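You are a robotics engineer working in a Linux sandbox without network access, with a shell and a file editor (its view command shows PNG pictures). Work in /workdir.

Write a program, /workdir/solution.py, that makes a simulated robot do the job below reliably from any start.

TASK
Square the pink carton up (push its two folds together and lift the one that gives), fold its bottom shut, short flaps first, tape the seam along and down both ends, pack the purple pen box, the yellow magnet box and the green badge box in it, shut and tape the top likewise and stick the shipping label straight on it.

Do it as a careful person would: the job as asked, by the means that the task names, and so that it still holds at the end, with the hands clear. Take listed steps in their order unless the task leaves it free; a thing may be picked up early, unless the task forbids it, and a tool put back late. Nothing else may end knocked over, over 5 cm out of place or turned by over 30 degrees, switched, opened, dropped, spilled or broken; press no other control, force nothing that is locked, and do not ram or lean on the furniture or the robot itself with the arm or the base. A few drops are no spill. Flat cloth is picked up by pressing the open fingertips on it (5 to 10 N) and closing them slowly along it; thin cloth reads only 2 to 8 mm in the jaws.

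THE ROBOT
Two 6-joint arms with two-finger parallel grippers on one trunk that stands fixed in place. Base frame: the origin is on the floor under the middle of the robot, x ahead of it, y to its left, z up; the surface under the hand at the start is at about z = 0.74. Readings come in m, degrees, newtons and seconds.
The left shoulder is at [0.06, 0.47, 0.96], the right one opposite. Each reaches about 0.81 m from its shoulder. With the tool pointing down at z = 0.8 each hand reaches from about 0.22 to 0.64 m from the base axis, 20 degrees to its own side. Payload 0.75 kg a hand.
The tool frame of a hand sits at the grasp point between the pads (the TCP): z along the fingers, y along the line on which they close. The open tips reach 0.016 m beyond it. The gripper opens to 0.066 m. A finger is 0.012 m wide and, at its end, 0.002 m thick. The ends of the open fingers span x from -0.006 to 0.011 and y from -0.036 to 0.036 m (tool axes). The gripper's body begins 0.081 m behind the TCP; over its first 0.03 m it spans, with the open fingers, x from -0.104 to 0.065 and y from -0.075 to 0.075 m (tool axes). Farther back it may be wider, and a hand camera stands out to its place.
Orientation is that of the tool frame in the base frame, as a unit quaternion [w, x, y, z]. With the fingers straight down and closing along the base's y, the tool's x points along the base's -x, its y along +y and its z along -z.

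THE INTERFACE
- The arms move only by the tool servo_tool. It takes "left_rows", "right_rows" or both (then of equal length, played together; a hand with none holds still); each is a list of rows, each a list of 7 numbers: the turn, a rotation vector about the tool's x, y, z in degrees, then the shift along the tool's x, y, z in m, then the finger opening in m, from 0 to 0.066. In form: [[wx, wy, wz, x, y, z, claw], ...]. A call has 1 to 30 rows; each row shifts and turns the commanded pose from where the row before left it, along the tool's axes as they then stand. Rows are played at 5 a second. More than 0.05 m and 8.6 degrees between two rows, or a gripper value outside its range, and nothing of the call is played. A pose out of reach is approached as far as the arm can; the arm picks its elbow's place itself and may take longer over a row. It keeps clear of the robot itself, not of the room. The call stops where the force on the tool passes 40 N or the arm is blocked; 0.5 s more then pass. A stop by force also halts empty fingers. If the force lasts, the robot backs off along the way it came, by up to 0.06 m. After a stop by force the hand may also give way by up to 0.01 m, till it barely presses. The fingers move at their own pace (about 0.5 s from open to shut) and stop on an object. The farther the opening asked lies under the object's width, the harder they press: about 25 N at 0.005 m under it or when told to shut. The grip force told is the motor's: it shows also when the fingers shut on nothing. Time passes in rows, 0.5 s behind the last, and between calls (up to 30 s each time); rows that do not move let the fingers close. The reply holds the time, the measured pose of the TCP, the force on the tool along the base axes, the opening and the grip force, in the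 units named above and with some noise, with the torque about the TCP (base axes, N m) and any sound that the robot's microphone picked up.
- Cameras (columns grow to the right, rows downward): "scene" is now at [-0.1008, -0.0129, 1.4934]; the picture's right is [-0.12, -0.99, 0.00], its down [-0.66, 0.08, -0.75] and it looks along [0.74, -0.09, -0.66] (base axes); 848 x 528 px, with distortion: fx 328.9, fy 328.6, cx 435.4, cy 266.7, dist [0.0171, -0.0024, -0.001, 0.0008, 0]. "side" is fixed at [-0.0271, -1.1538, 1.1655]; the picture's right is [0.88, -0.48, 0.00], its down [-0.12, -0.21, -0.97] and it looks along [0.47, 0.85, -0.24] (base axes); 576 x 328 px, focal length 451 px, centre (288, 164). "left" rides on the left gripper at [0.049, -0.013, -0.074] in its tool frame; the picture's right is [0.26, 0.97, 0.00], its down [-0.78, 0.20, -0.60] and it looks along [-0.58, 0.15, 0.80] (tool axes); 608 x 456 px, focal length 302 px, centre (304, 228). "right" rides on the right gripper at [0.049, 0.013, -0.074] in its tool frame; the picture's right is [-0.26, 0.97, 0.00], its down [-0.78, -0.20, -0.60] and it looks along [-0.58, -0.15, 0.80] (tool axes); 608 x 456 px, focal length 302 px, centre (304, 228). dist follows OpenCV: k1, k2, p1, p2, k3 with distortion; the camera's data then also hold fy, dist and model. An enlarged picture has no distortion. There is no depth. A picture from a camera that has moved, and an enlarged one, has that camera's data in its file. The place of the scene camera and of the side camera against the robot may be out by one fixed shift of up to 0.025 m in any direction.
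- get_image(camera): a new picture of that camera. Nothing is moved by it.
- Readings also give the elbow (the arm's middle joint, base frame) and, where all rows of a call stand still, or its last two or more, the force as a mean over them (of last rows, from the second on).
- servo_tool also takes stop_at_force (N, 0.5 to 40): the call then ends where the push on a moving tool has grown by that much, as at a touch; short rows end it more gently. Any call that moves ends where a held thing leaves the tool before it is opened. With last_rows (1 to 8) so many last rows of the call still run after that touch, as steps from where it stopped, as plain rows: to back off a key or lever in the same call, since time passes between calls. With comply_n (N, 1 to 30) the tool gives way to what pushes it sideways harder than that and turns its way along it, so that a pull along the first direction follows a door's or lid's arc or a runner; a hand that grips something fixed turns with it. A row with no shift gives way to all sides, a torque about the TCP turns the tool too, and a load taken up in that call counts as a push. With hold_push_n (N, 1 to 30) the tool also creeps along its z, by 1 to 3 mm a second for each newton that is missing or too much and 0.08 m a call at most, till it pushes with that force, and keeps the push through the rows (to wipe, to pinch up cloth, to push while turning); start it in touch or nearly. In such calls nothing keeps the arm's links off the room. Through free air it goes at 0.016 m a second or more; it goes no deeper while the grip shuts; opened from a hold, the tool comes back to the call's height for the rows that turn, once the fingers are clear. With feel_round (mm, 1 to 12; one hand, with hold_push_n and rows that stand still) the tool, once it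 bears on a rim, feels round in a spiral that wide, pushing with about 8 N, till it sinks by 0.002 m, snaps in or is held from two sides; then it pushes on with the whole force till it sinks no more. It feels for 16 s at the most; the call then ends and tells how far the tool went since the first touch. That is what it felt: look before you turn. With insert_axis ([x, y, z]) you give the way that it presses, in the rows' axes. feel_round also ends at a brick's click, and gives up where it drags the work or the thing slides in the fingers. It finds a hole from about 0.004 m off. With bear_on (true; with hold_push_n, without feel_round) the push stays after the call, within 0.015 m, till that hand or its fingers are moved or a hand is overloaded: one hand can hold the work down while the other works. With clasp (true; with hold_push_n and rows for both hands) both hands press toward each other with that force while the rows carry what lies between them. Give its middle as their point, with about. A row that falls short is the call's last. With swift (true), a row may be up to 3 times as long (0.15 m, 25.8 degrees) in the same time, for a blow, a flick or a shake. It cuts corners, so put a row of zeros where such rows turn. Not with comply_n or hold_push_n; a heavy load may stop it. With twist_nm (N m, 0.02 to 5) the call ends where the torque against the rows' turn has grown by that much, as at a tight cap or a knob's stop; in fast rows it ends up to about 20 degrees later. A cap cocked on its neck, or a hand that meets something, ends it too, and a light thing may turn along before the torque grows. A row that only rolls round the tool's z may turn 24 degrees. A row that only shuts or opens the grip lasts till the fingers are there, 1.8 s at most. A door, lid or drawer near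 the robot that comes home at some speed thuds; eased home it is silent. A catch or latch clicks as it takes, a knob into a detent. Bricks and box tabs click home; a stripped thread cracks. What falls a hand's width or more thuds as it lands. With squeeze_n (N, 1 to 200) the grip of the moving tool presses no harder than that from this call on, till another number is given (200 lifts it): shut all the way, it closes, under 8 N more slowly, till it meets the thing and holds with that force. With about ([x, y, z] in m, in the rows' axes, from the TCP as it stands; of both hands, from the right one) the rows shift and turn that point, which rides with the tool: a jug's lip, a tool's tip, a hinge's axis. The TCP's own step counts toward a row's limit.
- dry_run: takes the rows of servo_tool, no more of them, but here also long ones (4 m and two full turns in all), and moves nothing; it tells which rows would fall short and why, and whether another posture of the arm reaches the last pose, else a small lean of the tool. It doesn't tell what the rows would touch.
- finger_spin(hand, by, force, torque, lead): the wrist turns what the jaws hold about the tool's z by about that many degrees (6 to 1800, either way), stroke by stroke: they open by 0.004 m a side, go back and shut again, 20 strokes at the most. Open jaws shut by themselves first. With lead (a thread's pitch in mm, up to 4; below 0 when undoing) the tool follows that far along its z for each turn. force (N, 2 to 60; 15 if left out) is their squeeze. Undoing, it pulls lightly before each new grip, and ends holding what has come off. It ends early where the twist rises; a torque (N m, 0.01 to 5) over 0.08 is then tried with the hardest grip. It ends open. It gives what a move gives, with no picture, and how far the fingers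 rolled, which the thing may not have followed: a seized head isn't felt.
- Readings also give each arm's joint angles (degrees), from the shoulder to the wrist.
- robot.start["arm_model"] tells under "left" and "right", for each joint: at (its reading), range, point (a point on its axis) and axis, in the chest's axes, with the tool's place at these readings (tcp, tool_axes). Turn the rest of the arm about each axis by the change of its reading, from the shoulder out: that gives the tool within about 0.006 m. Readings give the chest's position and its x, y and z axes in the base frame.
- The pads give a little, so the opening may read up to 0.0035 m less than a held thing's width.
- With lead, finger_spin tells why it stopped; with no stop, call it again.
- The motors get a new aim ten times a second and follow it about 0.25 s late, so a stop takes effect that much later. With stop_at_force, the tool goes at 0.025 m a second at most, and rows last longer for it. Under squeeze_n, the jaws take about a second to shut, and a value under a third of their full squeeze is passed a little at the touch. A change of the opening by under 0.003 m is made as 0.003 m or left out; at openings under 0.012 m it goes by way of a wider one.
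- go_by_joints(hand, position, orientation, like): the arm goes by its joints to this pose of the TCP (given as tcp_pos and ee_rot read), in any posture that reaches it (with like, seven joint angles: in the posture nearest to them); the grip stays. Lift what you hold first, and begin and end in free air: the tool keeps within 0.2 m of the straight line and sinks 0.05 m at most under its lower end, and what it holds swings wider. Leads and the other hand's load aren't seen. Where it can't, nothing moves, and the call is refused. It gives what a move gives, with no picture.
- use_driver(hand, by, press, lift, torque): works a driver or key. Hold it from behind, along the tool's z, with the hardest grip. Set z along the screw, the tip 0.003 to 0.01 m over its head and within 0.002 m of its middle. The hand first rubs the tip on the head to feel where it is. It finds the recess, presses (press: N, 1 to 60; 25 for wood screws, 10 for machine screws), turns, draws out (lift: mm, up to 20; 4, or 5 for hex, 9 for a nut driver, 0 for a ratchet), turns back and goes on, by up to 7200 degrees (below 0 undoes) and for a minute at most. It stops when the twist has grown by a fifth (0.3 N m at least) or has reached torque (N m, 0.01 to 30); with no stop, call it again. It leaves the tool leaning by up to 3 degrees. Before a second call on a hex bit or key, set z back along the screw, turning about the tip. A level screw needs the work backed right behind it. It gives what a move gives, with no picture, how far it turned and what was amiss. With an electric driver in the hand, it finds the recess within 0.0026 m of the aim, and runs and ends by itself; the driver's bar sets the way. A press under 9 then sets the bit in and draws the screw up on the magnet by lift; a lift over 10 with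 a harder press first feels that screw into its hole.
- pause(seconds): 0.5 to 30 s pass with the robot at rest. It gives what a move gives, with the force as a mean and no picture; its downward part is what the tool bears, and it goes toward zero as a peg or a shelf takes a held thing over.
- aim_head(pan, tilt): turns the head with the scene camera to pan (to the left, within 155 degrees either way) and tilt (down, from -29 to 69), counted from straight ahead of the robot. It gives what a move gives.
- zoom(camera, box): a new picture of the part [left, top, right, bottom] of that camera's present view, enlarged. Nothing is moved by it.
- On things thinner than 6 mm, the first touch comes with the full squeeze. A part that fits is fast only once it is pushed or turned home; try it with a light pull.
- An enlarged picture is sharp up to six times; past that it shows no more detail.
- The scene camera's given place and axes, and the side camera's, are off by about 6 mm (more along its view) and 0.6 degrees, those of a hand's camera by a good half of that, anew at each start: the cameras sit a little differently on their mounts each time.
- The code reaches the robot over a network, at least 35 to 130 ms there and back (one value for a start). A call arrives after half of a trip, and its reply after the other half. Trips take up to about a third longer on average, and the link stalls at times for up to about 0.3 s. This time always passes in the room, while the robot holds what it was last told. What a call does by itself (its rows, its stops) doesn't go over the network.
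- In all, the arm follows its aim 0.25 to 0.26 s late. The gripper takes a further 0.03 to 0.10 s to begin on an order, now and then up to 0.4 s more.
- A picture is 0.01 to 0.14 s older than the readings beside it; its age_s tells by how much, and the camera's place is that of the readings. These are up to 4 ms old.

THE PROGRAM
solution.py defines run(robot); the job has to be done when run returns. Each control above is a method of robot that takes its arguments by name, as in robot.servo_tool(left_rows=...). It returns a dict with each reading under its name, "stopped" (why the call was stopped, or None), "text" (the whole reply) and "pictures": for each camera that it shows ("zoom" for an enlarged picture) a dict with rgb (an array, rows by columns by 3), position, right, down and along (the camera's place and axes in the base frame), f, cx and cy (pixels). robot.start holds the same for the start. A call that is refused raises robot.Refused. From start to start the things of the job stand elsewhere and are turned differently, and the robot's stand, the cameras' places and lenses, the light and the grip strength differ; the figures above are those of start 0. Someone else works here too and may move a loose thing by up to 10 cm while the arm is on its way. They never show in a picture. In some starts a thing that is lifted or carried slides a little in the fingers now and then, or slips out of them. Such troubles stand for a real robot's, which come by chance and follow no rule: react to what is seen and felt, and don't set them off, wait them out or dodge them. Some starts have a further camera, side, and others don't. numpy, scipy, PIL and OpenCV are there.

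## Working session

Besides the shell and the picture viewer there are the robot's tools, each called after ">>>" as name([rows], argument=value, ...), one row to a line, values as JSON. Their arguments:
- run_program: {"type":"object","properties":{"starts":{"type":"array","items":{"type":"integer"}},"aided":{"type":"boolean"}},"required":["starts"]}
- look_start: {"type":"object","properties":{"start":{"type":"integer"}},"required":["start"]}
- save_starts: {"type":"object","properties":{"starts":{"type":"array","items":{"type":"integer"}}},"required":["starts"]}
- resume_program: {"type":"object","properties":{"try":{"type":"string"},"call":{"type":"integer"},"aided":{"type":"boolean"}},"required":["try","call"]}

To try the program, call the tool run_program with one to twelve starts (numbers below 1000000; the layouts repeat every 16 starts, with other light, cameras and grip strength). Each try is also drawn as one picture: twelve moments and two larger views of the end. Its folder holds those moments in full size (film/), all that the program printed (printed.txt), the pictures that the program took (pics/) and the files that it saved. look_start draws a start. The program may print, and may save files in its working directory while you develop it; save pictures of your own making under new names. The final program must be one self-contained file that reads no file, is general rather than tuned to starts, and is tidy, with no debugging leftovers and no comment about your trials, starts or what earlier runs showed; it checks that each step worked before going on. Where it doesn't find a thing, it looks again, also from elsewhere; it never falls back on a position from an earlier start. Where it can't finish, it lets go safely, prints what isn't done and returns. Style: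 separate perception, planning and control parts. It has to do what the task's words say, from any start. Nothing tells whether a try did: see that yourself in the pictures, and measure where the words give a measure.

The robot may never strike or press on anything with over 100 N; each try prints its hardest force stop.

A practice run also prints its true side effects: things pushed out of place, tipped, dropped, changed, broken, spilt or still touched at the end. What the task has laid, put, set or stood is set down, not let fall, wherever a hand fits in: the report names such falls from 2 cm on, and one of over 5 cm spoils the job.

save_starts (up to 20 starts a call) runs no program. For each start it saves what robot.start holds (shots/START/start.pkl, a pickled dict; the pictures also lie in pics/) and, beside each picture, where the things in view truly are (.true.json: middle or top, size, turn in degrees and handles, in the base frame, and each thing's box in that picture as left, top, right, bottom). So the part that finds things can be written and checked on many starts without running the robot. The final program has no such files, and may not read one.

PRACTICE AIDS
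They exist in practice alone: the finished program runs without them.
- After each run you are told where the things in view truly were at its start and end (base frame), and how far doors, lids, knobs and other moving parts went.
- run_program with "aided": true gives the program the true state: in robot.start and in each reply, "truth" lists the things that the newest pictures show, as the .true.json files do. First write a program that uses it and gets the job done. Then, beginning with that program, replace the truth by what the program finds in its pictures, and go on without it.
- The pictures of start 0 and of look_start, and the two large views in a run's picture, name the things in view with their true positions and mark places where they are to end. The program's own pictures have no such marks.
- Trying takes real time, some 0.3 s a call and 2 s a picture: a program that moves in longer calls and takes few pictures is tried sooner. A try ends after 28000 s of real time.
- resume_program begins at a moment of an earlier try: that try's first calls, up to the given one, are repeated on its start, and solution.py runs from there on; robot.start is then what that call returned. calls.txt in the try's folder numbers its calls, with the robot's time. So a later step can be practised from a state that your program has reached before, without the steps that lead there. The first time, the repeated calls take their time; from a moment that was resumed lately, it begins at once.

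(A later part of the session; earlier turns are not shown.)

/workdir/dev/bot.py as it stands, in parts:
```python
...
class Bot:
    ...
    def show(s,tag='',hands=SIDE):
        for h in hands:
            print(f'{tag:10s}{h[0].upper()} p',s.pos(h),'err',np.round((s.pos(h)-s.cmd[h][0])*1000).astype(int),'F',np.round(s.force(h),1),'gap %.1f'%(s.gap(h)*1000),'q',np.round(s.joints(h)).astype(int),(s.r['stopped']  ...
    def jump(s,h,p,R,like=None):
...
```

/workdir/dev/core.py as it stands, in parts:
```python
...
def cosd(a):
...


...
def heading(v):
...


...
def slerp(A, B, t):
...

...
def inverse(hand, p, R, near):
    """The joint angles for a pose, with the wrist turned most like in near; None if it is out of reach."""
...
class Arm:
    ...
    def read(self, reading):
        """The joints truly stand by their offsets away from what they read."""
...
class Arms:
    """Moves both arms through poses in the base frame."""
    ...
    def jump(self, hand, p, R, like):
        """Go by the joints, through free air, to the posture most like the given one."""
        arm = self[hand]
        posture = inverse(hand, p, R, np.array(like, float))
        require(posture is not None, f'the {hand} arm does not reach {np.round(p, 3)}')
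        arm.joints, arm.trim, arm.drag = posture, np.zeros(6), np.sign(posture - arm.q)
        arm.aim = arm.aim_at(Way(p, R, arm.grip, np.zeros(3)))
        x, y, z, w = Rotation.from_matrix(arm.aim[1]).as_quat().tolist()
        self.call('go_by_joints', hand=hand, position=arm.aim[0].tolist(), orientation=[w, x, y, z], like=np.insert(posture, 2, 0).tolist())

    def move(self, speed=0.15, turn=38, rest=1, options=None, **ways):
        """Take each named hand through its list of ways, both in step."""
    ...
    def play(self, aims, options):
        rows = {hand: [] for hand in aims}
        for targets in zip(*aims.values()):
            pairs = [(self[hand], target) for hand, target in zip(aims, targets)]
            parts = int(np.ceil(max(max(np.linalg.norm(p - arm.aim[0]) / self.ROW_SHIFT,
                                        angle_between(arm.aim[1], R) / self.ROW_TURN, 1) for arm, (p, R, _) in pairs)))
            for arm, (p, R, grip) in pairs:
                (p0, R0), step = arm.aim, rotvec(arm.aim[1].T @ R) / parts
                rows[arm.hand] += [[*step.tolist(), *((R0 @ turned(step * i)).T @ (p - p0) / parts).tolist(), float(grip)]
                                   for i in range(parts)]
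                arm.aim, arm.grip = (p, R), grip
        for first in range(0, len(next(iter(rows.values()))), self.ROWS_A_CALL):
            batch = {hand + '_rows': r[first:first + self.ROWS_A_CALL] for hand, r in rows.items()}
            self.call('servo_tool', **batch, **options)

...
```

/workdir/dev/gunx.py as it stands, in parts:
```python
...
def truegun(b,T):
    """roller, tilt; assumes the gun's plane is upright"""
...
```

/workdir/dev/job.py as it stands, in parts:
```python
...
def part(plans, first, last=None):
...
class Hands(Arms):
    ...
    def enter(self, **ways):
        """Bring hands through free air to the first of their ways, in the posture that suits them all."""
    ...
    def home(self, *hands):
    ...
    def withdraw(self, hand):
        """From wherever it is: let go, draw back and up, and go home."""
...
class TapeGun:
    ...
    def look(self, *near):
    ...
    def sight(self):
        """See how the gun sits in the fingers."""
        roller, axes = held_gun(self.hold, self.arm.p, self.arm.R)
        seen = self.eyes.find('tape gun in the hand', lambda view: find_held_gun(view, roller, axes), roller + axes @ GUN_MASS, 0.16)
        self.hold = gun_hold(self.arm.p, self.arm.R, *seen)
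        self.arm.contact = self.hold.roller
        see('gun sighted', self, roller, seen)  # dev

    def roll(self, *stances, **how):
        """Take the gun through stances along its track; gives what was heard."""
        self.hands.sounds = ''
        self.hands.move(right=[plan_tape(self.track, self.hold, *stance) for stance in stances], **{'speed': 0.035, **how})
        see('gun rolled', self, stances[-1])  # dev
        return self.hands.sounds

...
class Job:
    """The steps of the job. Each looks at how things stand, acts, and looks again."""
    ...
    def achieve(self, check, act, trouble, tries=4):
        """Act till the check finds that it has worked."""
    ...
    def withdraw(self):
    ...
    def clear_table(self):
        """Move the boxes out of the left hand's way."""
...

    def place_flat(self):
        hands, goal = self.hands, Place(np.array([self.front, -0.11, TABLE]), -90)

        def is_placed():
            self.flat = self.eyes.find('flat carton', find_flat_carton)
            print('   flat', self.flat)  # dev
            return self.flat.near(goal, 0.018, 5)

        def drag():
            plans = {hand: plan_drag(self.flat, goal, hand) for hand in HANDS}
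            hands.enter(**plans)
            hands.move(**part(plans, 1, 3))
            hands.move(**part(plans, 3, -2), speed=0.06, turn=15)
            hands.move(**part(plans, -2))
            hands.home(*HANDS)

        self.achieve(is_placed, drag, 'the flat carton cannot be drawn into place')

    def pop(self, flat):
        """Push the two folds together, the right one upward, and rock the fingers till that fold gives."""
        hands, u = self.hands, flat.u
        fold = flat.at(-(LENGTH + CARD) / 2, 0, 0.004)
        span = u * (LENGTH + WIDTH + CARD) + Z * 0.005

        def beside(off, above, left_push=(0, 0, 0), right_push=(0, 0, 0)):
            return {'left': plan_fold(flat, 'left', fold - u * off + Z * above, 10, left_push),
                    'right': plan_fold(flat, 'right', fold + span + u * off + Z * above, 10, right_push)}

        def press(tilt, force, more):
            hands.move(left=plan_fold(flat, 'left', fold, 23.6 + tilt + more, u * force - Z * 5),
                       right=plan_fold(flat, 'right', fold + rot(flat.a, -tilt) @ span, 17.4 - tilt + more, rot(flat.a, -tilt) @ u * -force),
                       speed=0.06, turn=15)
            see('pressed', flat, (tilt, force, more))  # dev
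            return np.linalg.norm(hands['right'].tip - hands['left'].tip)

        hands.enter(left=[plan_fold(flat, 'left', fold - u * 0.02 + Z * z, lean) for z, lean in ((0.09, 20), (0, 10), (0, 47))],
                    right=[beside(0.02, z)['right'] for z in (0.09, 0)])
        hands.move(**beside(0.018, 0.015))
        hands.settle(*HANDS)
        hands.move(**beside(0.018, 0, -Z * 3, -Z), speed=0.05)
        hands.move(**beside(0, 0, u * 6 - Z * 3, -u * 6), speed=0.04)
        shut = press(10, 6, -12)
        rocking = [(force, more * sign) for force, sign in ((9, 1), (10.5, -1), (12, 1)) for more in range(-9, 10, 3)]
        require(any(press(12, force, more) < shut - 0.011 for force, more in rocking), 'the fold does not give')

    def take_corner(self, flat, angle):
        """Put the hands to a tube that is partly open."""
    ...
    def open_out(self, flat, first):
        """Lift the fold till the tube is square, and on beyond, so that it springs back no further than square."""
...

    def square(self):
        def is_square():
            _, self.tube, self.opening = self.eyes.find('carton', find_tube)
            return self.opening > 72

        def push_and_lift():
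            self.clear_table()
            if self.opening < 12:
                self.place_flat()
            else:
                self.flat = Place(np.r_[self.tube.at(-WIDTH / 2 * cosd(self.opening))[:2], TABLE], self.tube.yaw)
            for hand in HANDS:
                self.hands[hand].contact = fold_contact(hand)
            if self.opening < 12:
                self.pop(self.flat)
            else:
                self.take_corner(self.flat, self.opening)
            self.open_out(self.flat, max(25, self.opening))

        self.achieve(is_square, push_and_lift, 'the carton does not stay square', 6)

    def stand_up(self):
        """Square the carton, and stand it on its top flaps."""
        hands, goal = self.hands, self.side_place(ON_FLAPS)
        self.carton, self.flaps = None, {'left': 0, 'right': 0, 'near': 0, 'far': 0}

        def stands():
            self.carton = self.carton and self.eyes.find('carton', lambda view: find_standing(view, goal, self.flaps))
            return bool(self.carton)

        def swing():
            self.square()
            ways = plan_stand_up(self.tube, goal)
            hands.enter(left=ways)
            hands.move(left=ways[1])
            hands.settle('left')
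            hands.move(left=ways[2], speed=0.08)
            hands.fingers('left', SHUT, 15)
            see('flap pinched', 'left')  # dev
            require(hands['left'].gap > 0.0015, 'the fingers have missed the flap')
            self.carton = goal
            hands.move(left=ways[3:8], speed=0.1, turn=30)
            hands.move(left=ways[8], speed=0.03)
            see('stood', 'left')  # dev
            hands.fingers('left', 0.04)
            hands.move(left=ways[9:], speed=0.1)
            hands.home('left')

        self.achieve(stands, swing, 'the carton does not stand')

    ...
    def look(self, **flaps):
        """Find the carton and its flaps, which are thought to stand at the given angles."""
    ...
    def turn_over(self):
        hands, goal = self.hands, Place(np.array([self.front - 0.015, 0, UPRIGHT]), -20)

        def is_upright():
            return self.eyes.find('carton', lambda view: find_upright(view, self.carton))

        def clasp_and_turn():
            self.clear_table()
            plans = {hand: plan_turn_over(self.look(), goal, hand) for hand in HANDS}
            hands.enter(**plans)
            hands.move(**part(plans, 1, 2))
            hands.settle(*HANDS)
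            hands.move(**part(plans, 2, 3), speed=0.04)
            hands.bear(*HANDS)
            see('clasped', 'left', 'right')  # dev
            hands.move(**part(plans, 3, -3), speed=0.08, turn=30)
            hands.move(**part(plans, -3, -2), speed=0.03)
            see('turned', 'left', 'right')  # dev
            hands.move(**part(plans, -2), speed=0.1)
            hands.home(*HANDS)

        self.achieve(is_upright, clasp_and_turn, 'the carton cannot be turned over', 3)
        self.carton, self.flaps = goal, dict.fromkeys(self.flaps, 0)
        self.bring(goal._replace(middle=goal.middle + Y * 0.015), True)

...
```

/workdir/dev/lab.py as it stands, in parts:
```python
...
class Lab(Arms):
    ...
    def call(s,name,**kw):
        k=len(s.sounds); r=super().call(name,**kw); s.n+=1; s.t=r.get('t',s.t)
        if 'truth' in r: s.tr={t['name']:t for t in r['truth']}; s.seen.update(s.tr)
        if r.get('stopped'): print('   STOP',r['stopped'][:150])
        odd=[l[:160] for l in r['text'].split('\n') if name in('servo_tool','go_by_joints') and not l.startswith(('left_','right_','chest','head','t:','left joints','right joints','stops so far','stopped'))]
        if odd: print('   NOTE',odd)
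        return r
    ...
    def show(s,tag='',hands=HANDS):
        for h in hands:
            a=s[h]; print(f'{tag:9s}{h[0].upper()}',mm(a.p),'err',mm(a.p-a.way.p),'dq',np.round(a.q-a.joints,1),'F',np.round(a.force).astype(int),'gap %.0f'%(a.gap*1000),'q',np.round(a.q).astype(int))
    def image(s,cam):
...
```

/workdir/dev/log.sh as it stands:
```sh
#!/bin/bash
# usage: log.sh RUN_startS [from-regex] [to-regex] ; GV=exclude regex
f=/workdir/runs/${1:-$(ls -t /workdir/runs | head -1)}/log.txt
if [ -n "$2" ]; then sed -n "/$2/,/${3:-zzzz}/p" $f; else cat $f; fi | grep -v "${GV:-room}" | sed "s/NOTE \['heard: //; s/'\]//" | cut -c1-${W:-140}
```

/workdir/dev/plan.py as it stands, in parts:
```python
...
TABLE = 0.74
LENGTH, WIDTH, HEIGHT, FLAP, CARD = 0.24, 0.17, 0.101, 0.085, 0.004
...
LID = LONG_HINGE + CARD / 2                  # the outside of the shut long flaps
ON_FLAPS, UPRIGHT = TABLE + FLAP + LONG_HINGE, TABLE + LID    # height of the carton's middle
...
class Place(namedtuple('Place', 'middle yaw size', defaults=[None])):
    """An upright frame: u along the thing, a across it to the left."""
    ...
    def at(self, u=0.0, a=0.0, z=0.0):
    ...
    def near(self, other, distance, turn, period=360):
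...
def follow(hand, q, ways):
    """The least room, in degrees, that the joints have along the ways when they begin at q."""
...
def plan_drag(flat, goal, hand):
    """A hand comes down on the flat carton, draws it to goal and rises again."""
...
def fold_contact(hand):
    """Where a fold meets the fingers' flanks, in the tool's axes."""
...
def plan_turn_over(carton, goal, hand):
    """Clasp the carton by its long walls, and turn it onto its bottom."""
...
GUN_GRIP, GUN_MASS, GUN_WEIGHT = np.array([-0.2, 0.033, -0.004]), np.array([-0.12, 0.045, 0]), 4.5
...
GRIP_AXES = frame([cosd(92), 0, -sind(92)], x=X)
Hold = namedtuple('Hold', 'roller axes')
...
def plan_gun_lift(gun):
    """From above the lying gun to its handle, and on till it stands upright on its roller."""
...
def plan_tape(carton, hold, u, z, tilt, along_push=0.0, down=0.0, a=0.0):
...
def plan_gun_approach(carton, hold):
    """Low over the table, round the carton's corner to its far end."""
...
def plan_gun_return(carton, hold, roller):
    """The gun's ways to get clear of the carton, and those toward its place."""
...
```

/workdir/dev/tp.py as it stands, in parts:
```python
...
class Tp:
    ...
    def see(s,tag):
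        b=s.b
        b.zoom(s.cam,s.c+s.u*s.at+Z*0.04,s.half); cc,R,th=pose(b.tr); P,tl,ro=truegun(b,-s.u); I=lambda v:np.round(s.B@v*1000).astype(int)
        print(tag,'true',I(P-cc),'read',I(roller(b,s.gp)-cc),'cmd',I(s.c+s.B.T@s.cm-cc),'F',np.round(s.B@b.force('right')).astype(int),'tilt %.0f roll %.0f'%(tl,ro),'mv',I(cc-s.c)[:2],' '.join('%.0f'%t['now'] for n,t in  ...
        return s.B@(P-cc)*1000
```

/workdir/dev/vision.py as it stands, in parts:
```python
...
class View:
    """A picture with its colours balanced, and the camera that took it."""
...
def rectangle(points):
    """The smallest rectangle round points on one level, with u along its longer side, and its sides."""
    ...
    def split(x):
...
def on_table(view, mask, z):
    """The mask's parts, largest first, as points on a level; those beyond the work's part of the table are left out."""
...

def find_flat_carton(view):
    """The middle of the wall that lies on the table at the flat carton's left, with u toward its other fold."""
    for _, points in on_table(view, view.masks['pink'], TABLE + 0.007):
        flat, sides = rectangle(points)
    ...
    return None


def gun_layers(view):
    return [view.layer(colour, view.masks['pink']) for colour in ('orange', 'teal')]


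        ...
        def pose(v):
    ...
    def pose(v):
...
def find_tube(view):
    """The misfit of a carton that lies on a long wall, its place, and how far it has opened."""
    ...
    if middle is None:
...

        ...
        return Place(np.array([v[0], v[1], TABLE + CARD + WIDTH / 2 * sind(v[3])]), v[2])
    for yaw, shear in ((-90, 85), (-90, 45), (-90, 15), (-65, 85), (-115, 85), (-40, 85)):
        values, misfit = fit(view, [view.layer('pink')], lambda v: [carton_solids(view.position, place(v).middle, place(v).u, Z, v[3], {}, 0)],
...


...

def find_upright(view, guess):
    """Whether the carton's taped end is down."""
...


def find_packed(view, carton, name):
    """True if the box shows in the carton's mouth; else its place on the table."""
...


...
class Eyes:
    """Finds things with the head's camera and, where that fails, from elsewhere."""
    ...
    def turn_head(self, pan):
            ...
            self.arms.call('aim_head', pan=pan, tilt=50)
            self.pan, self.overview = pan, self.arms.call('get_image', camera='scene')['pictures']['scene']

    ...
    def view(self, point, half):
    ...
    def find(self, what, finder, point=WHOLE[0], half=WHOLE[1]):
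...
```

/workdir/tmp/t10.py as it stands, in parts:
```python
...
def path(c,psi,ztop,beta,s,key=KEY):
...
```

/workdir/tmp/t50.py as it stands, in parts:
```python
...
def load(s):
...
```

```bash
cd /workdir; python3 - <<'EOF'
p='/workdir/dev/vision.py'; s=open(p).read()
a=s.index('def find_upright('); b=s.index('def find_packed(')
s=s[:a]+'''def shows_taped_top(view):
    """Whether a strip of tape lies on top of a carton that stands on its flaps."""
    return any(max(rectangle(points)[1]) > 0.2 for _, points in on_table(view, view.masks['orange'], ON_FLAPS + LID))


'''+s[b:]
open(p,'w').write(s)
p='/workdir/dev/job.py'; s=open(p).read()
s=s.replace('''        def is_upright():
            return self.eyes.find('carton', lambda view: find_upright(view, self.carton))

''','')
s=s.replace("self.achieve(is_upright, clasp_and_turn,","self.achieve(lambda: not self.eyes.find('carton', shows_taped_top), clasp_and_turn,")
s=s.replace('''        def clasp_and_turn():
            self.clear_table()
            plans = {hand: plan_turn_over(self.look(), goal, hand) for hand in HANDS}
''','''        def clasp_and_turn():
            self.clear_table()
            carton = self.look()
            plans = {hand: plan_turn_over(carton, goal, hand) for hand in HANDS}
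''')
open(p,'w').write(s)
EOF
cat > dev/run.py <<'EOF'
"""Development runner: logs, marks for resuming, truth beside the program's own findings."""
import contextlib, pickle, time, traceback, types
import job, vision, core, cart, gunx, geo
from job import *
np.set_printoptions(precision=3,suppress=True,linewidth=220,legacy='1.25')
mm=lambda v:np.round(np.asarray(v)*1000).astype(int)
S=types.SimpleNamespace(n=0,t=0,tr={},seen={},j=None,more='',names=[],pic=0)
_call=core.Arms.call
def call(s,name,**kw):
    robot=s.robot; box={}
    class Spy:
        Refused=robot.Refused
        def __getattr__(_,n):
            def f(**k):
                S.n+=1; box['r']=r=getattr(robot,n)(**k); return r
            return f
    s.robot=Spy()
    try: return _call(s,name,**kw)
    finally:
        s.robot=robot; r=box.get('r')
        if r is not None:
            S.t=r.get('t',S.t)
            if 'truth' in r: S.tr={t['name']:t for t in r['truth']}; S.seen.update(S.tr)
            if r.get('stopped'): print('   STOP call',S.n,str(r['stopped'])[:150])
            odd=[l[:160] for l in r['text'].split('\n') if name in('servo_tool','go_by_joints','pause') and not l.startswith(('left_','right_','chest','head','t:','left joints','right joints','stops so far','stopped'))]
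            if odd: print('   NOTE',' '.join(odd).replace('heard: ',''))
            if name=='zoom' and S.j is not None and hasattr(S.j.eyes,'white') and S.j.eyes.correction.any():
                pickle.dump(dict(pic=r['pictures']['zoom'],truth=S.tr,white=S.j.eyes.white,cam=S.j.eyes.correction,arms={h:(a.p,a.R,a.q,a.gap) for h,a in s.arm.items()}),open(f'v{S.n:03d}.pkl','wb'))
        else: print('   REFUSED',name)
core.Arms.call=call
def truth_line(tag):
    try:
        c,R,th=cart.pose(S.tr)
        print('     true',tag,mm(c),'hd %.0f'%heading(R[:,0]),'e',np.round(R[:,2],2),'th %.0f'%th,' '.join(''.join(w[0] for w in n.split()[2:4])+':%.0f'%t['now'] for n,t in sorted(S.tr.items()) if n.endswith('flap') and abs(t['now'])>2))
    except Exception as e: pass
_carton=Eyes.carton
def carton(s,guess,flaps):
    print('   call',S.n+1,end=''); out=_carton(s,guess,flaps); truth_line(''); return out
Eyes.carton=carton
def show(tag,hands):
    for h in hands:
        a=S.j.hands[h]; print(f'   {tag:14s}{h[0].upper()}',mm(a.tip),'miss',mm(a.miss),'F',np.round(a.force).astype(int),'gap %.1f'%(a.gap*1000),'call',S.n)
def mark(name):
    S.names.append(name); name+=str(S.names.count(name)) if S.names.count(name)>1 else ''
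    j=S.j; robot=j.hands.robot; j.hands.robot=None
    pickle.dump(dict(job=j,n=S.n,names=S.names,seen=S.seen),open(name+'.pkl','wb')); j.hands.robot=robot; print('MARK',name,'call',S.n,'t %.0f'%S.t)
class B:
    tr=property(lambda s:S.tr); pos=lambda s,h:S.j.hands[h].p; ori=lambda s,h:S.j.hands[h].R
def see(tag,*a):
    j=S.j
    if tag=='mark': return mark(a[0])
    if tag=='setback':
        j.eyes.view(*j.eyes.WHOLE) if hasattr(j.eyes,'white') else 0; return truth_line('setback call %d'%S.n)
    if tag=='pressed':
        l,r=j.hands['left'],j.hands['right']; return print('   pressed',a[1],'d',mm(np.linalg.norm(l.tip-r.tip)))
    if tag=='gun sighted':
        g,before,(roller,axes)=a; c=g.track; Bm=np.array([c.u,c.a,Z])
        print('   sighted roller moved',mm(Bm@(roller-before)),'call',S.n,end=' ')
        try:
            P,tl,ro=gunx.truegun(B(),-c.u); print('seen-true',mm(Bm@(roller-P)),'true tilt %.0f roll %.0f'%(tl,ro),'seen tilt %.0f'%np.degrees(np.arcsin(axes[:,0]@c.u)))
        except Exception as e: print()
        return
    if tag=='gun rolled':
        g,st=a; r=g.arm; c=j.carton; Bm=np.array([c.u,c.a,Z])
        print('   roll',str(st).replace(' ',''),'miss',mm(Bm@r.miss),'track',mm(Bm@(g.track.middle-c.middle)),'F',np.round(Bm@r.force).astype(int),'gap %.0f'%(r.gap*1000),'call',S.n,end=' ')
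        if 'gun' in S.more:
            j.eyes.view(r.tip+Z*0.05,0.17)
            try:
                cc,R,th=cart.pose(S.tr); P,tl,ro=gunx.truegun(B(),-c.u); print('true',mm(Bm@(P-cc-Z*LID)),'tilt %.0f roll %.0f'%(tl,ro),'mv',mm(Bm@(cc-c.middle))[:2],end='')
            except Exception as e: pass
        return print()
    show(tag,a)
    if 'peek' in S.more: j.eyes.view(j.hands[a[0]].tip,0.2); truth_line(tag)
job.see=see
ALL='survey clear_table stand_up seal turn_over purple yellow green seal2 stick_label'.split()
def go(robot,stages,state=None,more=''):
    S.more=more
    with open('log.txt','w',buffering=1) as f, contextlib.redirect_stdout(f): go2(robot,stages,state)
    L=open('log.txt').read().split('\n'); print('\n'.join([l[:130] for l in L if any(w in l for w in ('Setback','TROUBLE','CRASH','thud','WARN'))][-7:]+[l for l in L if 'MARK' in l][-1:]))
def go2(robot,stages,state):
    S.tr={t['name']:t for t in robot.start.get('truth',[])}; S.seen=dict(S.tr); S.n=0; S.names=[]
    if state:
        d=pickle.load(open(state,'rb')); S.j=j=d['job']; j.hands.robot=robot; S.n,S.names,S.seen=d['n'],d['names'],d['seen']
    else: S.j=j=Job(robot)
    steps=dict(zip(ALL,(s for _,s in j.steps())))
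    if isinstance(stages,str):
        out=[]
        for w in stages.split():
            if '..' in w: a,z=w.split('..'); out+=ALL[ALL.index(a) if a else 0:ALL.index(z)+1 if z else None]
            else: out.append(w)
        stages=out
    for st in stages:
        name=st if isinstance(st,str) else st.__name__
        try: (steps.get(st) or getattr(j,st))() if isinstance(st,str) else st(j)
        except Trouble as e: print('TROUBLE',name,e); j.withdraw(); return
        except Exception as e: print('CRASH',repr(e),[(f.name,f.lineno) for f in traceback.extract_tb(e.__traceback__)][-3:]); return
        mark(name.rstrip('2'))
EOF
cat > dev/go.sh <<'EOF'
#!/bin/bash
# usage: go.sh "stage stage from..to" [RUN_startS/mark] [gun|peek]   -> writes solution.py
cd /workdir; dev/snap.sh
S=None; [ -n "$2" ] && S="'/workdir/runs/$2.pkl'"
cat > solution.py <<F
import sys; sys.path.insert(0,'/workdir/dev')
from run import go
def run(robot): go(robot,'$1',$S,'$3')
F
EOF
cat > tmp/t60.py <<'EOF'
from t50 import *
np.set_printoptions(precision=3,suppress=True,linewidth=220)
for s in (20,23,26,28):
    D,_=load(s); T={d['tag']:d for d in D}; white,cam,off=pickle.load(open(f'/workdir/runs/100_start{s}/cal.pkl','rb'))
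    v=View(T['table']['pic'],white,cam); t=time.time(); print(s,find_tube(v),find_flat_carton(v),time.time()-t)
# reach of the gun ways
hold=Hold(GRIP_AXES.T@-GUN_GRIP,GRIP_AXES.T); gun=Place(np.array([.642,-.541,.769]),10); down,up=plan_gun_lift(gun)
q=inverse('right',up[-1].p,up[-1].R,np.array([-11,10,105,-170,-60,-10.]))
def trace(q,ways):
    out=[]
    for a,b in zip(ways,ways[1:]):
        out.append(round(follow('right',q,[a,b])))
        for t in np.linspace(0,1,20):
            q2=inverse('right',a.p+(b.p-a.p)*t,slerp(a.R,b.R,t),q); q=q if q2 is None else q2
    return out,q
q=np.array([-11,10,105,-170,-60,-10.]); q=inverse('right',down[0].p,down[0].R,q); r,q=trace(q,down+up); print(r,q)
for front in (.40,.425):
  for z in (ON_FLAPS,UPRIGHT):
    c=Place(np.array([front,-.105,z]),-23)
    ways=up[-1:]+plan_gun_approach(c,hold)+[plan_tape(c,hold,.162,-.045,-15),plan_tape(c,hold,.136,-.045,-15),plan_tape(c,hold,.097,.012,15),plan_tape(c,hold,-.09,.012,54),plan_tape(c,hold,-.136,-.059,43)]
    r,q2=trace(q,ways); cl,bk=plan_gun_return(c,hold,c.at(-.136,0,LID-.059)); r2,q3=trace(q2,ways[-1:]+cl+bk+up[-1:]); print(front,z,r,r2,np.round(q3-q))
EOF
cd tmp; python3 t60.py
```

```text
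   tube [(0.006, 1)]
20 (np.float32(0.00588375), Place(middle=array([ 0.424, -0.196,  0.745]), yaw=np.float64(-77.96729226117093), size=None), np.float64(0.8318302407901541)) Place(middle=array([ 0.407, -0.113,  0.74 ]), yaw=-77.8629674911499, size=None) 0.1461474895477295
   tube [(0.007, 2)]
23 (np.float32(0.0073719583), Place(middle=array([ 0.423, -0.238,  0.747]), yaw=np.float64(-80.84383928100578), size=None), np.float64(1.984736461480182)) Place(middle=array([ 0.412, -0.156,  0.74 ]), yaw=-80.31072044372559, size=None) 0.1415243148803711
   tube [(0.005, 2)]
26 (np.float32(0.0050067604), Place(middle=array([ 0.472, -0.199,  0.747]), yaw=np.float64(-92.92501017569839), size=None), np.float64(1.9720977203248253)) Place(middle=array([ 0.478, -0.116,  0.74 ]), yaw=-92.2816162109375, size=None) 0.15769147872924805
   tube [(0.005, 1)]
28 (np.float32(0.0053588795), Place(middle=array([ 0.472, -0.146,  0.746]), yaw=np.float64(-91.56958250077798), size=None), np.float64(1.2154631663237296)) Place(middle=array([ 0.475, -0.061,  0.74 ]), yaw=-91.2676010131836, size=None) 0.16341876983642578
[2, 3, 4, 11, 25, 20, 20] [-23.341  25.467 118.432 -75.443 -81.01  -20.238]
0.4 0.8765 [21, 21, 28, 31, 36, 39, 32, 39] [41, 40, 25, 25, 36, 21, 21] [-0. -0.  0.  0. -0.  0.]
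0.4 0.7935 [21, 21, 28, 28, 28, 32, 37, 38] [38, 38, 39, 36, 33, 21, 21] [-0. -0.  0.  0. -0.  0.]
0.425 0.8765 [22, 22, 29, 31, 31, 35, 33, 40] [41, 38, 22, 24, 37, 22, 22] [-0. -0.  0.  0. -0.  0.]
0.425 0.7935 [22, 22, 29, 24, 24, 28, 37, 39] [39, 39, 38, 36, 33, 22, 22] [-0. -0.  0.  0. -0.  0.]
```

```bash
cd /workdir; python3 - <<'EOF'
p='/workdir/dev/job.py'; s=open(p).read()
a=s.index('    def place_flat('); b=s.index('    def pop(')
s=s[:a]+'''    def drag(self, flat, goal):
        hands, plans = self.hands, {hand: plan_drag(flat, goal, hand) for hand in HANDS}
        hands.enter(**plans)
        hands.move(**part(plans, 1, 3))
        hands.move(**part(plans, 3, -2), speed=0.06, turn=15)
        hands.move(**part(plans, -2))
        hands.home(*HANDS)

'''+s[b:]
a=s.index('    def square(self)'); b=s.index('    def stand_up(')
s=s[:a]+'''    def square(self):
        goal = Place(np.array([self.front, -0.11, TABLE]), -90)

        def is_square():
            _, self.tube, self.opening = self.eyes.find('carton', find_tube)
            print('   tube', self.tube, self.opening)  # dev
            return self.opening > 72

        def push_and_lift():
            self.clear_table()
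            flat = Place(np.r_[self.tube.at(-WIDTH / 2 * cosd(self.opening))[:2], TABLE], self.tube.yaw)
            if self.opening < 12 and not flat.near(goal, 0.018, 5):
                return self.drag(flat, goal)
            for hand in HANDS:
                self.hands[hand].contact = fold_contact(hand)
            if self.opening < 12:
                self.pop(flat)
            else:
                self.take_corner(flat, self.opening)
            self.open_out(flat, max(25, self.opening))

        self.achieve(is_square, push_and_lift, 'the carton does not stay square', 10)

'''+s[b:]
open(p,'w').write(s)
p='/workdir/dev/vision.py'; s=open(p).read()
a=s.index('def find_flat_carton('); b=s.index('def gun_layers(')
s=s[:a]+s[b:]
s=s.replace("((-90, 85), (-90, 45), (-90, 15), (-65, 85), (-115, 85), (-40, 85))","((-90, 85), (-90, 15), (-65, 10), (-90, 45), (-65, 85), (-115, 85), (-115, 10), (-40, 85))")
open(p,'w').write(s)
EOF
dev/go.sh "..seal" "" gun
```

```text
(no output)
```

>>> run_program(starts=[32], aided=true)

```text
start 32: the program ran to its end; ended at 713 s after 397 calls; force stops 0; side effects: none; picture: runs/101_start32/film.png
truly, at the start (base frame, m): pink carton middle [0.484, -0.11, 0.742], turned -94.0 degrees; purple pen box middle [0.449, 0.227, 0.755], turned 104.0 degrees; pink carton inside top [0.44, -0.107, 0.828], turned -94.0 degrees; yellow magnet box middle [0.347, 0.117, 0.756], turned 147.0 degrees; green badge box middle [0.484, 0.087, 0.758], turned -165.0 degrees; shipping label middle [0.653, 0.113, 0.815], turned -112.0 degrees; pink carton front bottom flap middle [0.39, -0.104, 0.742], turned to 0.0 degrees (shut 90.0, open 0.0); pink carton left bottom flap middle [0.397, -0.069, 0.749], turned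 to 0.0 degrees (shut 90.0, open 0.0); pink carton back bottom flap middle [0.379, -0.274, 0.752], turned to 0.0 degrees (shut 90.0, open 0.0); pink carton right bottom flap middle [0.381, -0.309, 0.745], turned to -0.0 degrees (shut 90.0, open 0.0); pink carton left wall middle [0.486, -0.075, 0.749], turned to 2.0 degrees (shut 90.0, open 0.0); pink carton back wall middle [0.473, -0.28, 0.752], turned to 178.0 degrees (shut 90.0, open 0.0); pink carton right wall middle [0.47, -0.315, 0.745], turned to 2.0 degrees (shut 90.0, open 0.0); pink carton left top flap middle [0.576, -0.081, 0.749], turned to 0.0 degrees (shut 90.0, open 0.0); pink carton front top flap middle [0.578, -0.117, 0.742], turned to 0.0 degrees (shut 90.0, open 0.0); pink carton back top flap middle [0.566, -0.286, 0.752], turned to 0.0 degrees (shut 90.0, open 0.0)
truly, at the end (base frame, m): pink carton middle [0.367, -0.195, 0.876], turned -21.0 degrees; purple pen box middle [0.469, 0.269, 0.755], turned 167.0 degrees; pink carton inside top [0.397, -0.113, 0.921], turned -21.0 degrees; yellow magnet box middle [0.471, 0.369, 0.756], turned 166.0 degrees; green badge box middle [0.389, 0.417, 0.758], turned 165.0 degrees; shipping label middle [0.653, 0.113, 0.815], turned -112.0 degrees; pink carton front bottom flap middle [0.382, -0.154, 0.927], turned to 90.2 degrees (shut 90.0, open 0.0); teal tape gun middle [0.517, -0.5, 0.769], turned 7.0 degrees; pink carton right bottom flap middle [0.474, -0.141, 0.918], turned to 96.5 degrees (shut 90.0, open 0.0); pink carton front top flap middle [0.367, -0.194, 0.783], turned to 0.5 degrees (shut 90.0, open 0.0); pink carton left bottom flap middle [0.326, -0.088, 0.922], turned to 91.6 degrees (shut 90.0, open 0.0); pink carton right wall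 middle [0.514, -0.158, 0.876], turned to 88.0 degrees (shut 90.0, open 0.0); pink carton back bottom flap middle [0.418, -0.075, 0.927], turned to 90.4 degrees (shut 90.0, open 0.0)
truly, parts that move: pink carton front bottom flap turns from 90 (shut) to 0 (open) degrees: 0 at the start, -38.6 to 90.3 on the way, 90.2 at the end; pink carton left bottom flap turns from 90 (shut) to 0 (open) degrees: 0 at the start, 0 to 147.9 on the way, 91.6 at the end; pink carton back bottom flap turns from 90 (shut) to 0 (open) degrees: 0 at the start, -42.1 to 90.4 on the way, 90.4 at the end; pink carton right bottom flap turns from 90 (shut) to 0 (open) degrees: -0 at the start, -0 to 158 on the way, 96.5 at the end; pink carton left wall turns from 90 (shut) to 0 (open) degrees: 2 at the start, 2 to 135 on the way, 88 at the end; pink carton back wall turns from 90 (shut) to 0 (open) degrees: 178 at the start, 45 to 178 on the way, 92 at the end; pink carton right wall turns from 90 (shut) to 0 (open) degrees: 2 at the start, 2 to 135 on the way, 88 at the end; pink carton left top flap turns from 90 (shut) to 0 (open) degrees: 0 at the start, 0 to 0 on the way, 0 at the end
Setback: the tape has snapped
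MARK seal call 397 t 713
```

```bash
cd /workdir; W=190 dev/log.sh 101_start32
```

```text
   calibration 16 [-0.021  0.001  0.012  0.141  0.437  0.082] {'left': array([ 0.148,  0.138,  0.255, -1.412,  2.369,  0.   ]), 'right': array([-1.09 , -0.079,  0.396,  3.115,  1.634,  0.   
   gun misfit [0.21, 0.35]
   front 0.4 label Place(middle=array([0.64 , 0.116, 0.815]), yaw=-21.26878181086424, size=None) gun Place(middle=array([ 0.634, -0.538,  0.769]), yaw=9.061658945106265, size=None)
MARK survey call 48 t 53
   box purple Place(middle=array([0.437, 0.23 , 0.755]), yaw=-75.97793988507028, size=[0.165, 0.036, 0.03]) again [-0. -0.  0.] 0 0 0
   box gripped   L [436 230 752] miss [-1  0 -1] F [0 0 2] gap 35.3 call 57
   box yellow Place(middle=array([0.335, 0.12 , 0.756]), yaw=-33.16544728489038, size=[0.075, 0.05, 0.032]) again [ 0. -0.  0.] 0 0 0
   box gripped   L [334 120 753] miss [-1  0 -1] F [0 0 2] gap 49.3 call 72
   box green Place(middle=array([0.472, 0.09 , 0.758]), yaw=15.01157414675697, size=[0.055, 0.05, 0.036]) again [-0. -1.  0.] 0 0 0
   box gripped   L [470  91 753] miss [-2  1 -3] F [0 0 2] gap 49.0 call 87
MARK clear_table call 94 t 116
   tube [(0.006, 1)]
   tube Place(middle=array([ 0.467, -0.192,  0.745]), yaw=-93.55806139079789, size=None) 1.0033230551870815
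   tube [(0.005, 1)]
   tube Place(middle=array([ 0.413, -0.195,  0.746]), yaw=-90.56506469017383, size=None) 1.2250440416649866
   pressed (10, 6, -12) d 407
   pressed (12, 9, -9) d 408
   pressed (12, 9, -6) d 407
   pressed (12, 9, -3) d 408
   pressed (12, 9, 0) d 408
   pressed (12, 9, 3) d 408
   pressed (12, 9, 6) d 409
   pressed (12, 9, 9) d 410
   pressed (12, 10.5, 9) d 393
   square        L [415 -50 751] miss [ 1 -2 -2] F [-1  9  3] gap 66.0 call 129
   square        R [ 411 -286  912] miss [-1  6  1] F [-1 -2 10] gap 65.7 call 129
   overbent      R [ 416 -193  863] miss [ 3 -9  9] F [-6 -9 21] gap 66.0 call 132
   tube [(0.01, 91)]
   tube Place(middle=array([ 0.415, -0.192,  0.829]), yaw=-92.1887967216284, size=None) 90.59369657571418
   flap pinched  L [ 306 -144  920] miss [ 2 -1  0] F [0 2 1] gap 2.8 call 144
   stood         L [481  17 989] miss [2 2 2] F [-2  2  3] gap 2.8 call 146
   carton [0.009] [413. -51.] [-69.  87.   1.   1.   1.   0.]
   tube [(0.112, 78), (0.084, 79), (0.126, 78), (0.11, 77), (0.134, 78), (0.113, 107), (0.11, 79), (0.135, 78)]
MARK stand_up call 150 t 206
   gun misfit [0.18, 0.34]
   call 152   carton [0.007] [413. -51.] [-69.  87.   1.   2.   1.   0.]
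     true  [421 -54 876] hd -70 e [-0. -0.  1.] th 87 
   tape 0.0 0.01
   call 154   carton [0.007] [413. -51.] [-69.  87.   1.   2.   1.   0.]
     true  [421 -54 876] hd -70 e [-0. -0.  1.] th 87 
   flaps pinched L [469  46 984] miss [ 0  1 -5] F [0 0 1] gap 3.1 call 160
   flaps pinched R [306 -13 983] miss [-2  2 -6] F [1 2 0] gap 2.8 call 160
   call 167   carton [0.008] [406. -58.] [-72.  86. -17. -18.   1.   0.]
     true  [415 -61 876] hd -73 e [-0. -0.  1.] th 87 fb:-18
   short flaps   L [381  27 893] miss [2 1 4] F [-1 -1  3] gap 24.8 call 172
   short flaps   R [ 434 -145  889] miss [ 1 -4  0] F [-4  1  3] gap 24.5 call 172
   call 177   carton [0.017] [405. -56.] [-70.  87. -18. -17.  85.  87.]
     true  [415 -59 876] hd -70 e [-0.  0.  1.] th 88 fb:-18 rb:97
MARK short call 177 t 282
   call 178   carton [0.017] [406. -56.] [-70.  87. -18. -17.  85.  86.]
     true  [415 -59 876] hd -70 e [-0.  0.  1.] th 88 fb:-18 rb:97
   flaps pinched L [475  44 981] miss [-6 -3 -5] F [-2  1  0] gap 3.1 call 184
   flaps pinched R [283 -26 982] miss [ 0  0 -4] F [1 1 1] gap 4.3 call 184
   call 190   carton [0.021] [ 391. -102.] [-23.  88. -15. -14.  85.  86.]
     true  [ 402 -106  876] hd -23 e [0. 0. 1.] th 89 fb:-14 lb:90 rb:96
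MARK work call 190 t 308
   first flap    L [419 -18 959] miss [-5 -3  1] F [-3  3  0] gap 40.3 call 196
   first flap    R [ 360 -123  931] miss [-1 -2  0] F [-1 -2 14] gap 40.0 call 196
   call 197   carton [0.013] [ 389. -112.] [-20.  87. -13.  91.  85.  85.]
     true  [ 399 -116  876] hd -21 e [ 0. -0.  1.] th 88 bb:-13 fb:90 ft:4 lb:90 rb:96
   second flap   L [395 -83 934] miss [1 0 2] F [ 2 -2 12] gap 40.0 call 199
   second flap   R [ 360 -121  931] miss [-1  0  0] F [ 0 -1 13] gap 40.3 call 199
   call 201   carton [0.017] [ 389. -112.] [-21.  88.  95.  92.  85.  85.]
     true  [ 400 -114  876] hd -21 e [ 0. -0.  1.] th 88 bb:90 bt:3 fb:90 ft:3 lb:91 rb:96
   straddle      L [320 -85 934] miss [1 0 0] F [ 0 -1 15] gap 66.0 call 206
   call 207   carton [0.067, 0.068, 0.068, 0.069, 0.35, 0.069, 0.393] [ 388. -111.] [-21.  87. 100.  92.  85.  84.]
     true  [ 400 -115  876] hd -21 e [-0. -0.  1.] th 88 bb:90 bt:2 fb:89 ft:4 lb:91 rb:96
MARK long call 207 t 348
   gun misfit [0.17, 0.34]
   gun misfit [0.17, 0.33]
   gun gripped   R [ 428 -535  748] miss [-1 -1 -1] F [-1  0  1] gap 22.3 call 214
   held [ 1. -0.  0.] [ 0.9  0.2 -0.3] 0.25
   sighted roller moved [-1  1  0] call 218 seen-true [ 1 -2 -7] true tilt -18 roll -1 seen tilt -15
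   roll (0.162,-0.045,-15) miss [-4  1  3] track [0 0 0] F [-4 -2 -4] gap 22 call 219 true [148  13 -40] tilt -17 roll -4 mv [12  1]
   NOTE rip, rip
   roll (0.136,-0.02,-14,-3.7,-1.5) miss [ 1  2 -3] track [0 0 0] F [ 6 -1 -6] gap 23 call 222 true [136  15 -30] tilt -15 roll -4 mv [4 0]
   roll (0.097,0.012,15,-0.5,6) miss [-4  4  5] track [0 0 0] F [2 2 5] gap 22 call 225 true [80 16 11] tilt 12 roll -4 mv [12  0]
   bear ('right',) -5
   bear ('right',) 0
   NOTE snap, rip, rip
   roll (0.04,0.012,25,0,6) miss [6 0 2] track [0 0 5] F [2 2 2] gap 22 call 228 true [37 12 11] tilt 23 roll -3 mv [12 -1]
   NOTE rip
   NOTE snap
   gun laid      R [ 426 -534  747] miss [-2  1 -2] F [1 1 4] gap 21.7 call 237
Setback: the tape has snapped
     true setback call 241 [ 399 -117  876] hd -21 e [0. 0. 1.] th 88 bb:90 fb:90 ft:2 lb:92 rb:96
   gun misfit [0.18, 0.34]
   call 245   carton [0.019] [ 388. -113.] [-21.  87. 105.  93.  85.  83.]
     true  [ 399 -117  876] hd -21 e [0. 0. 1.] th 88 bb:90 fb:90 ft:2 lb:92 rb:96
   tape 0.3333333333333333 0.01
   first flap    L [411 -30 960] miss [-6 -6  2] F [-1 -1  1] gap 40.0 call 252
   first flap    R [ 353 -132  931] miss [-6  1  0] F [-4 -2 15] gap 39.1 call 252
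   call 253   carton [0.017] [ 390. -107.] [-21.  89. 105.  91.  85.  83.]
     true  [ 403 -108  876] hd -21 e [-0.  0.  1.] th 88 bb:90 bt:7 fb:90 ft:-4 lb:92 rb:96
   second flap   L [398 -78 933] miss [3 0 1] F [ 1 -1 11] gap 40.0 call 255
   second flap   R [ 354 -130  931] miss [-5  3  0] F [-2  0 14] gap 39.4 call 255
   call 257   carton [0.022] [ 390. -108.] [-22.  90.  91.  92.  85.  82.]
     true  [ 404 -106  876] hd -21 e [0. 0. 1.] th 88 bb:90 bt:8 fb:90 ft:-5 lb:92 rb:96
   straddle      L [320 -77 934] miss [-1  2  0] F [ 0  0 15] gap 66.0 call 262
   call 263   carton [0.056, 0.057, 0.055, 0.056, 0.412, 0.055, 0.393] [ 390. -108.] [-21.  88.  95.  93.  85.  81.]
     true  [ 402 -112  876] hd -21 e [-0.  0.  1.] th 88 bb:90 bt:4 fb:90 lb:92 rb:96
MARK long2 call 263 t 464
   gun misfit [0.18, 0.34]
   gun misfit [0.18, 0.35]
   gun gripped   R [ 435 -529  748] miss [-1  0 -1] F [ 1 -1  3] gap 22.3 call 270
   held [ 1. -0.  0.] [ 1.  -0.2 -0.1] 0.25
   sighted roller moved [0 0 0] call 274 seen-true [ 1 -5 -8] true tilt -18 roll -2 seen tilt -15
   roll (0.162,-0.045,-15) miss [-6  3  1] track [0 0 0] F [-3 -3 -4] gap 22 call 275 true [144   8 -36] tilt -18 roll -2 mv [12  1]
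   NOTE rip, rip
   roll (0.136,-0.02,-14,-3.7,-1.5) miss [ 0  3 -5] track [0 0 0] F [ 5  0 -6] gap 23 call 278 true [135  11 -28] tilt -16 roll -3 mv [5 0]
   NOTE snap, rip
   roll (0.097,0.012,15,-0.5,6) miss [-5  2  0] track [0 0 0] F [1 2 4] gap 22 call 281 true [80 10 11] tilt 12 roll -2 mv [12 -1]
   bear ('right',) 0
   NOTE rip, rip, rip
   roll (0.04,0.012,25,0,6) miss [3 0 2] track [0 0 0] F [2 1 4] gap 22 call 283 true [32  5 11] tilt 23 roll -1 mv [12 -1]
   bear ('right',) -3
   bear ('right',) 0
   NOTE rip, rip
   roll (-0.03,0.012,38,0,6) miss [3 2 4] track [0 0 3] F [2 2 4] gap 22 call 288 true [-42   4  10] tilt 35 roll -1 mv [12 -1]
   bear ('right',) -4
   bear ('right',) 0
   NOTE rip, rip, rip
   roll (-0.09,0.012,54,0,6) miss [2 4 2] track [0 0 7] F [1 1 4] gap 22 call 291 true [-98   5  11] tilt 52 roll -0 mv [12 -1]
   bear ('right',) -2
   bear ('right',) 1
   NOTE rip
   roll (-0.11,0.012,55,0,6) miss [ 0  2 -1] track [0 0 9] F [ 2 -1  2] gap 22 call 294 true [-119    6   10] tilt 52 roll -1 mv [12 -1]
   roll (-0.122,0.012,55,0,6) miss [ -5  -1 -13] track [0 0 9] F [ 1 -1 -5] gap 22 call 296 true [-150    2  -14] tilt 46 roll 0 mv [12 -1]
   roll (-0.137,-0.032,56) miss [-3  5  2] track [5 0 9] F [ 0  1 -3] gap 22 call 298 true [-135    8  -24] tilt 56 roll -1 mv [12 -1]
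   NOTE rip
   roll (-0.136,-0.032,56,3,1) miss [-3  5 -1] track [5 0 9] F [-5  1 -3] gap 22 call 301 true [-137    7  -29] tilt 55 roll -1 mv [12 -1]
   NOTE rip
   roll (-0.136,-0.061,58,4.2,1.5) miss [ 4  2 -4] track [5 0 9] F [-4  1 -2] gap 23 call 303 true [-136    0  -69] tilt 54 roll 0 mv [12 -1]
   roll (-0.136,-0.059,48,3) miss [ 5  1 -2] track [5 0 9] F [-4  1 -6] gap 23 call 305 true [-136   -1  -62] tilt 45 roll 1 mv [12 -1]
   NOTE snap
   roll (-0.136,-0.059,43,3) miss [ 4  1 -2] track [5 0 9] F [-4  2 -6] gap 23 call 307 true [-138   -1  -63] tilt 40 roll 0 mv [12 -1]
   gun laid      R [ 435 -529  748] miss [-1 -1 -2] F [-1  1  7] gap 21.7 call 316
   gun misfit [0.18, 0.34]
   call 321   carton [0.023] [ 389. -111.] [-21.  88.  98.  93.  85.  80.]
     true  [ 400 -115  876] hd -21 e [0. 0. 1.] th 88 bb:90 fb:90 lb:92 rb:96
   tape 0.9298245614035088 0.060000000000000005
   first flap    L [411 -28 959] miss [-6 -6  1] F [-2  1  2] gap 40.0 call 328
   first flap    R [ 354 -132  932] miss [-6 -1  1] F [-5 -3 16] gap 39.1 call 328
   call 329   carton [0.031] [ 391. -106.] [-20.  89.  95.  92.  85.  79.]
     true  [ 404 -107  876] hd -21 e [-0.  0.  1.] th 88 bb:90 bt:8 fb:90 ft:-5 lb:92 rb:96
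   second flap   L [398 -76 934] miss [2 0 2] F [ 1 -1 12] gap 40.0 call 331
   second flap   R [ 355 -129  931] miss [-5  2  0] F [-2  1 15] gap 39.4 call 331
   call 333   carton [0.039] [ 390. -107.] [-23.  90.  90.  92.  85.  79.]
     true  [ 405 -104  876] hd -21 e [0. 0. 1.] th 88 bb:90 bt:10 fb:90 ft:-7 lb:92 rb:96
   straddle      L [321 -77 934] miss [1 1 0] F [ 0  1 14] gap 66.0 call 338
   call 339   carton [0.06, 0.061, 0.06, 0.06, 0.394, 0.062, 0.431] [ 390. -109.] [-20.  88.  96.  93.  85.  78.]
     true  [ 401 -113  876] hd -21 e [0. 0. 1.] th 88 bb:90 bt:3 fb:90 lb:92 rb:96
MARK long3 call 339 t 609
   gun misfit [0.18, 0.34]
   gun misfit [0.18, 0.34]
   gun gripped   R [ 446 -522  749] miss [ 0 -1  0] F [0 0 2] gap 22.6 call 346
   held [ 1. -0. -0.] [ 0.9  1.2 -0.2] 0.24
   sighted roller moved [-1  5  0] call 350 seen-true [ 0 -1 -8] true tilt -18 roll -2 seen tilt -15
   roll (0.162,-0.045,-15) miss [-3  1  2] track [0 0 0] F [-4 -2 -3] gap 22 call 351 true [147   5 -35] tilt -18 roll -1 mv [12  0]
   NOTE rip, rip
   roll (0.136,-0.02,-14,-3.7,-1.5) miss [-2  2 -5] track [0 0 0] F [ 5 -1 -5] gap 23 call 354 true [134   8 -26] tilt -16 roll -1 mv [5 0]
   NOTE rip, rip
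   roll (0.097,0.012,15,-0.5,6) miss [-4  2  0] track [0 0 0] F [2 2 4] gap 22 call 357 true [82  8 11] tilt 12 roll -1 mv [12  0]
   bear ('right',) 0
   NOTE rip, rip, rip
   roll (0.04,0.012,25,0,6) miss [5 0 2] track [0 0 0] F [2 1 3] gap 22 call 359 true [32  5 10] tilt 22 roll -1 mv [12 -1]
   bear ('right',) -1
   NOTE rip, rip
   roll (-0.03,0.012,38,0,6) miss [6 1 6] track [0 0 0] F [1 2 4] gap 22 call 363 true [-35   2  11] tilt 36 roll -0 mv [11 -1]
   bear ('right',) -6
   bear ('right',) 1
   NOTE rip, rip, rip
   roll (-0.09,0.012,54,0,6) miss [5 3 3] track [0 0 6] F [1 1 4] gap 22 call 366 true [-95   4  11] tilt 52 roll -0 mv [11 -1]
   bear ('right',) -3
   bear ('right',) 1
   NOTE rip
   roll (-0.11,0.012,55,0,6) miss [ 2  3 -1] track [0 0 9] F [ 1 -1  1] gap 22 call 369 true [-117    6   10] tilt 53 roll -0 mv [11 -1]
   roll (-0.122,0.012,55,0,6) miss [ -4  -2 -12] track [0 0 9] F [ 1 -1 -3] gap 22 call 371 true [-147    0  -12] tilt 46 roll 0 mv [11 -1]
   roll (-0.137,-0.032,56) miss [-4  5  1] track [5 0 9] F [-1  0 -3] gap 22 call 373 true [-137    8  -24] tilt 56 roll -1 mv [11 -1]
   NOTE rip
   roll (-0.136,-0.032,56,3,1) miss [-1  4 -1] track [5 0 9] F [-4  1 -3] gap 23 call 376 true [-136    5  -31] tilt 54 roll -0 mv [11 -1]
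   NOTE rip
   roll (-0.136,-0.061,58,4.2,1.5) miss [ 6  2 -2] track [5 0 9] F [-6  0 -2] gap 24 call 378 true [-136    1  -70] tilt 53 roll 0 mv [11 -1]
   roll (-0.136,-0.059,48,3) miss [ 7  3 -2] track [5 0 9] F [-4  2 -6] gap 24 call 380 true [-137    3  -65] tilt 44 roll 0 mv [11 -1]
   NOTE snap
   roll (-0.136,-0.059,43,3) miss [ 7  0 -1] track [5 0 9] F [-3  3 -6] gap 24 call 382 true [-138    2  -64] tilt 39 roll 0 mv [12 -1]
   gun laid      R [ 445 -521  749] miss [-1  0  0] F [-1  0  7] gap 21.7 call 391
   gun misfit [0.19, 0.35]
   call 396   carton [0.029] [ 389. -111.] [-21.  88. 100.  93.  85.  78.]
     true  [ 400 -115  876] hd -21 e [0. 0. 1.] th 88 bb:90 fb:90 lb:92 rb:96
   tape 1.0 0.060000000000000005
MARK seal call 397 t 713
```

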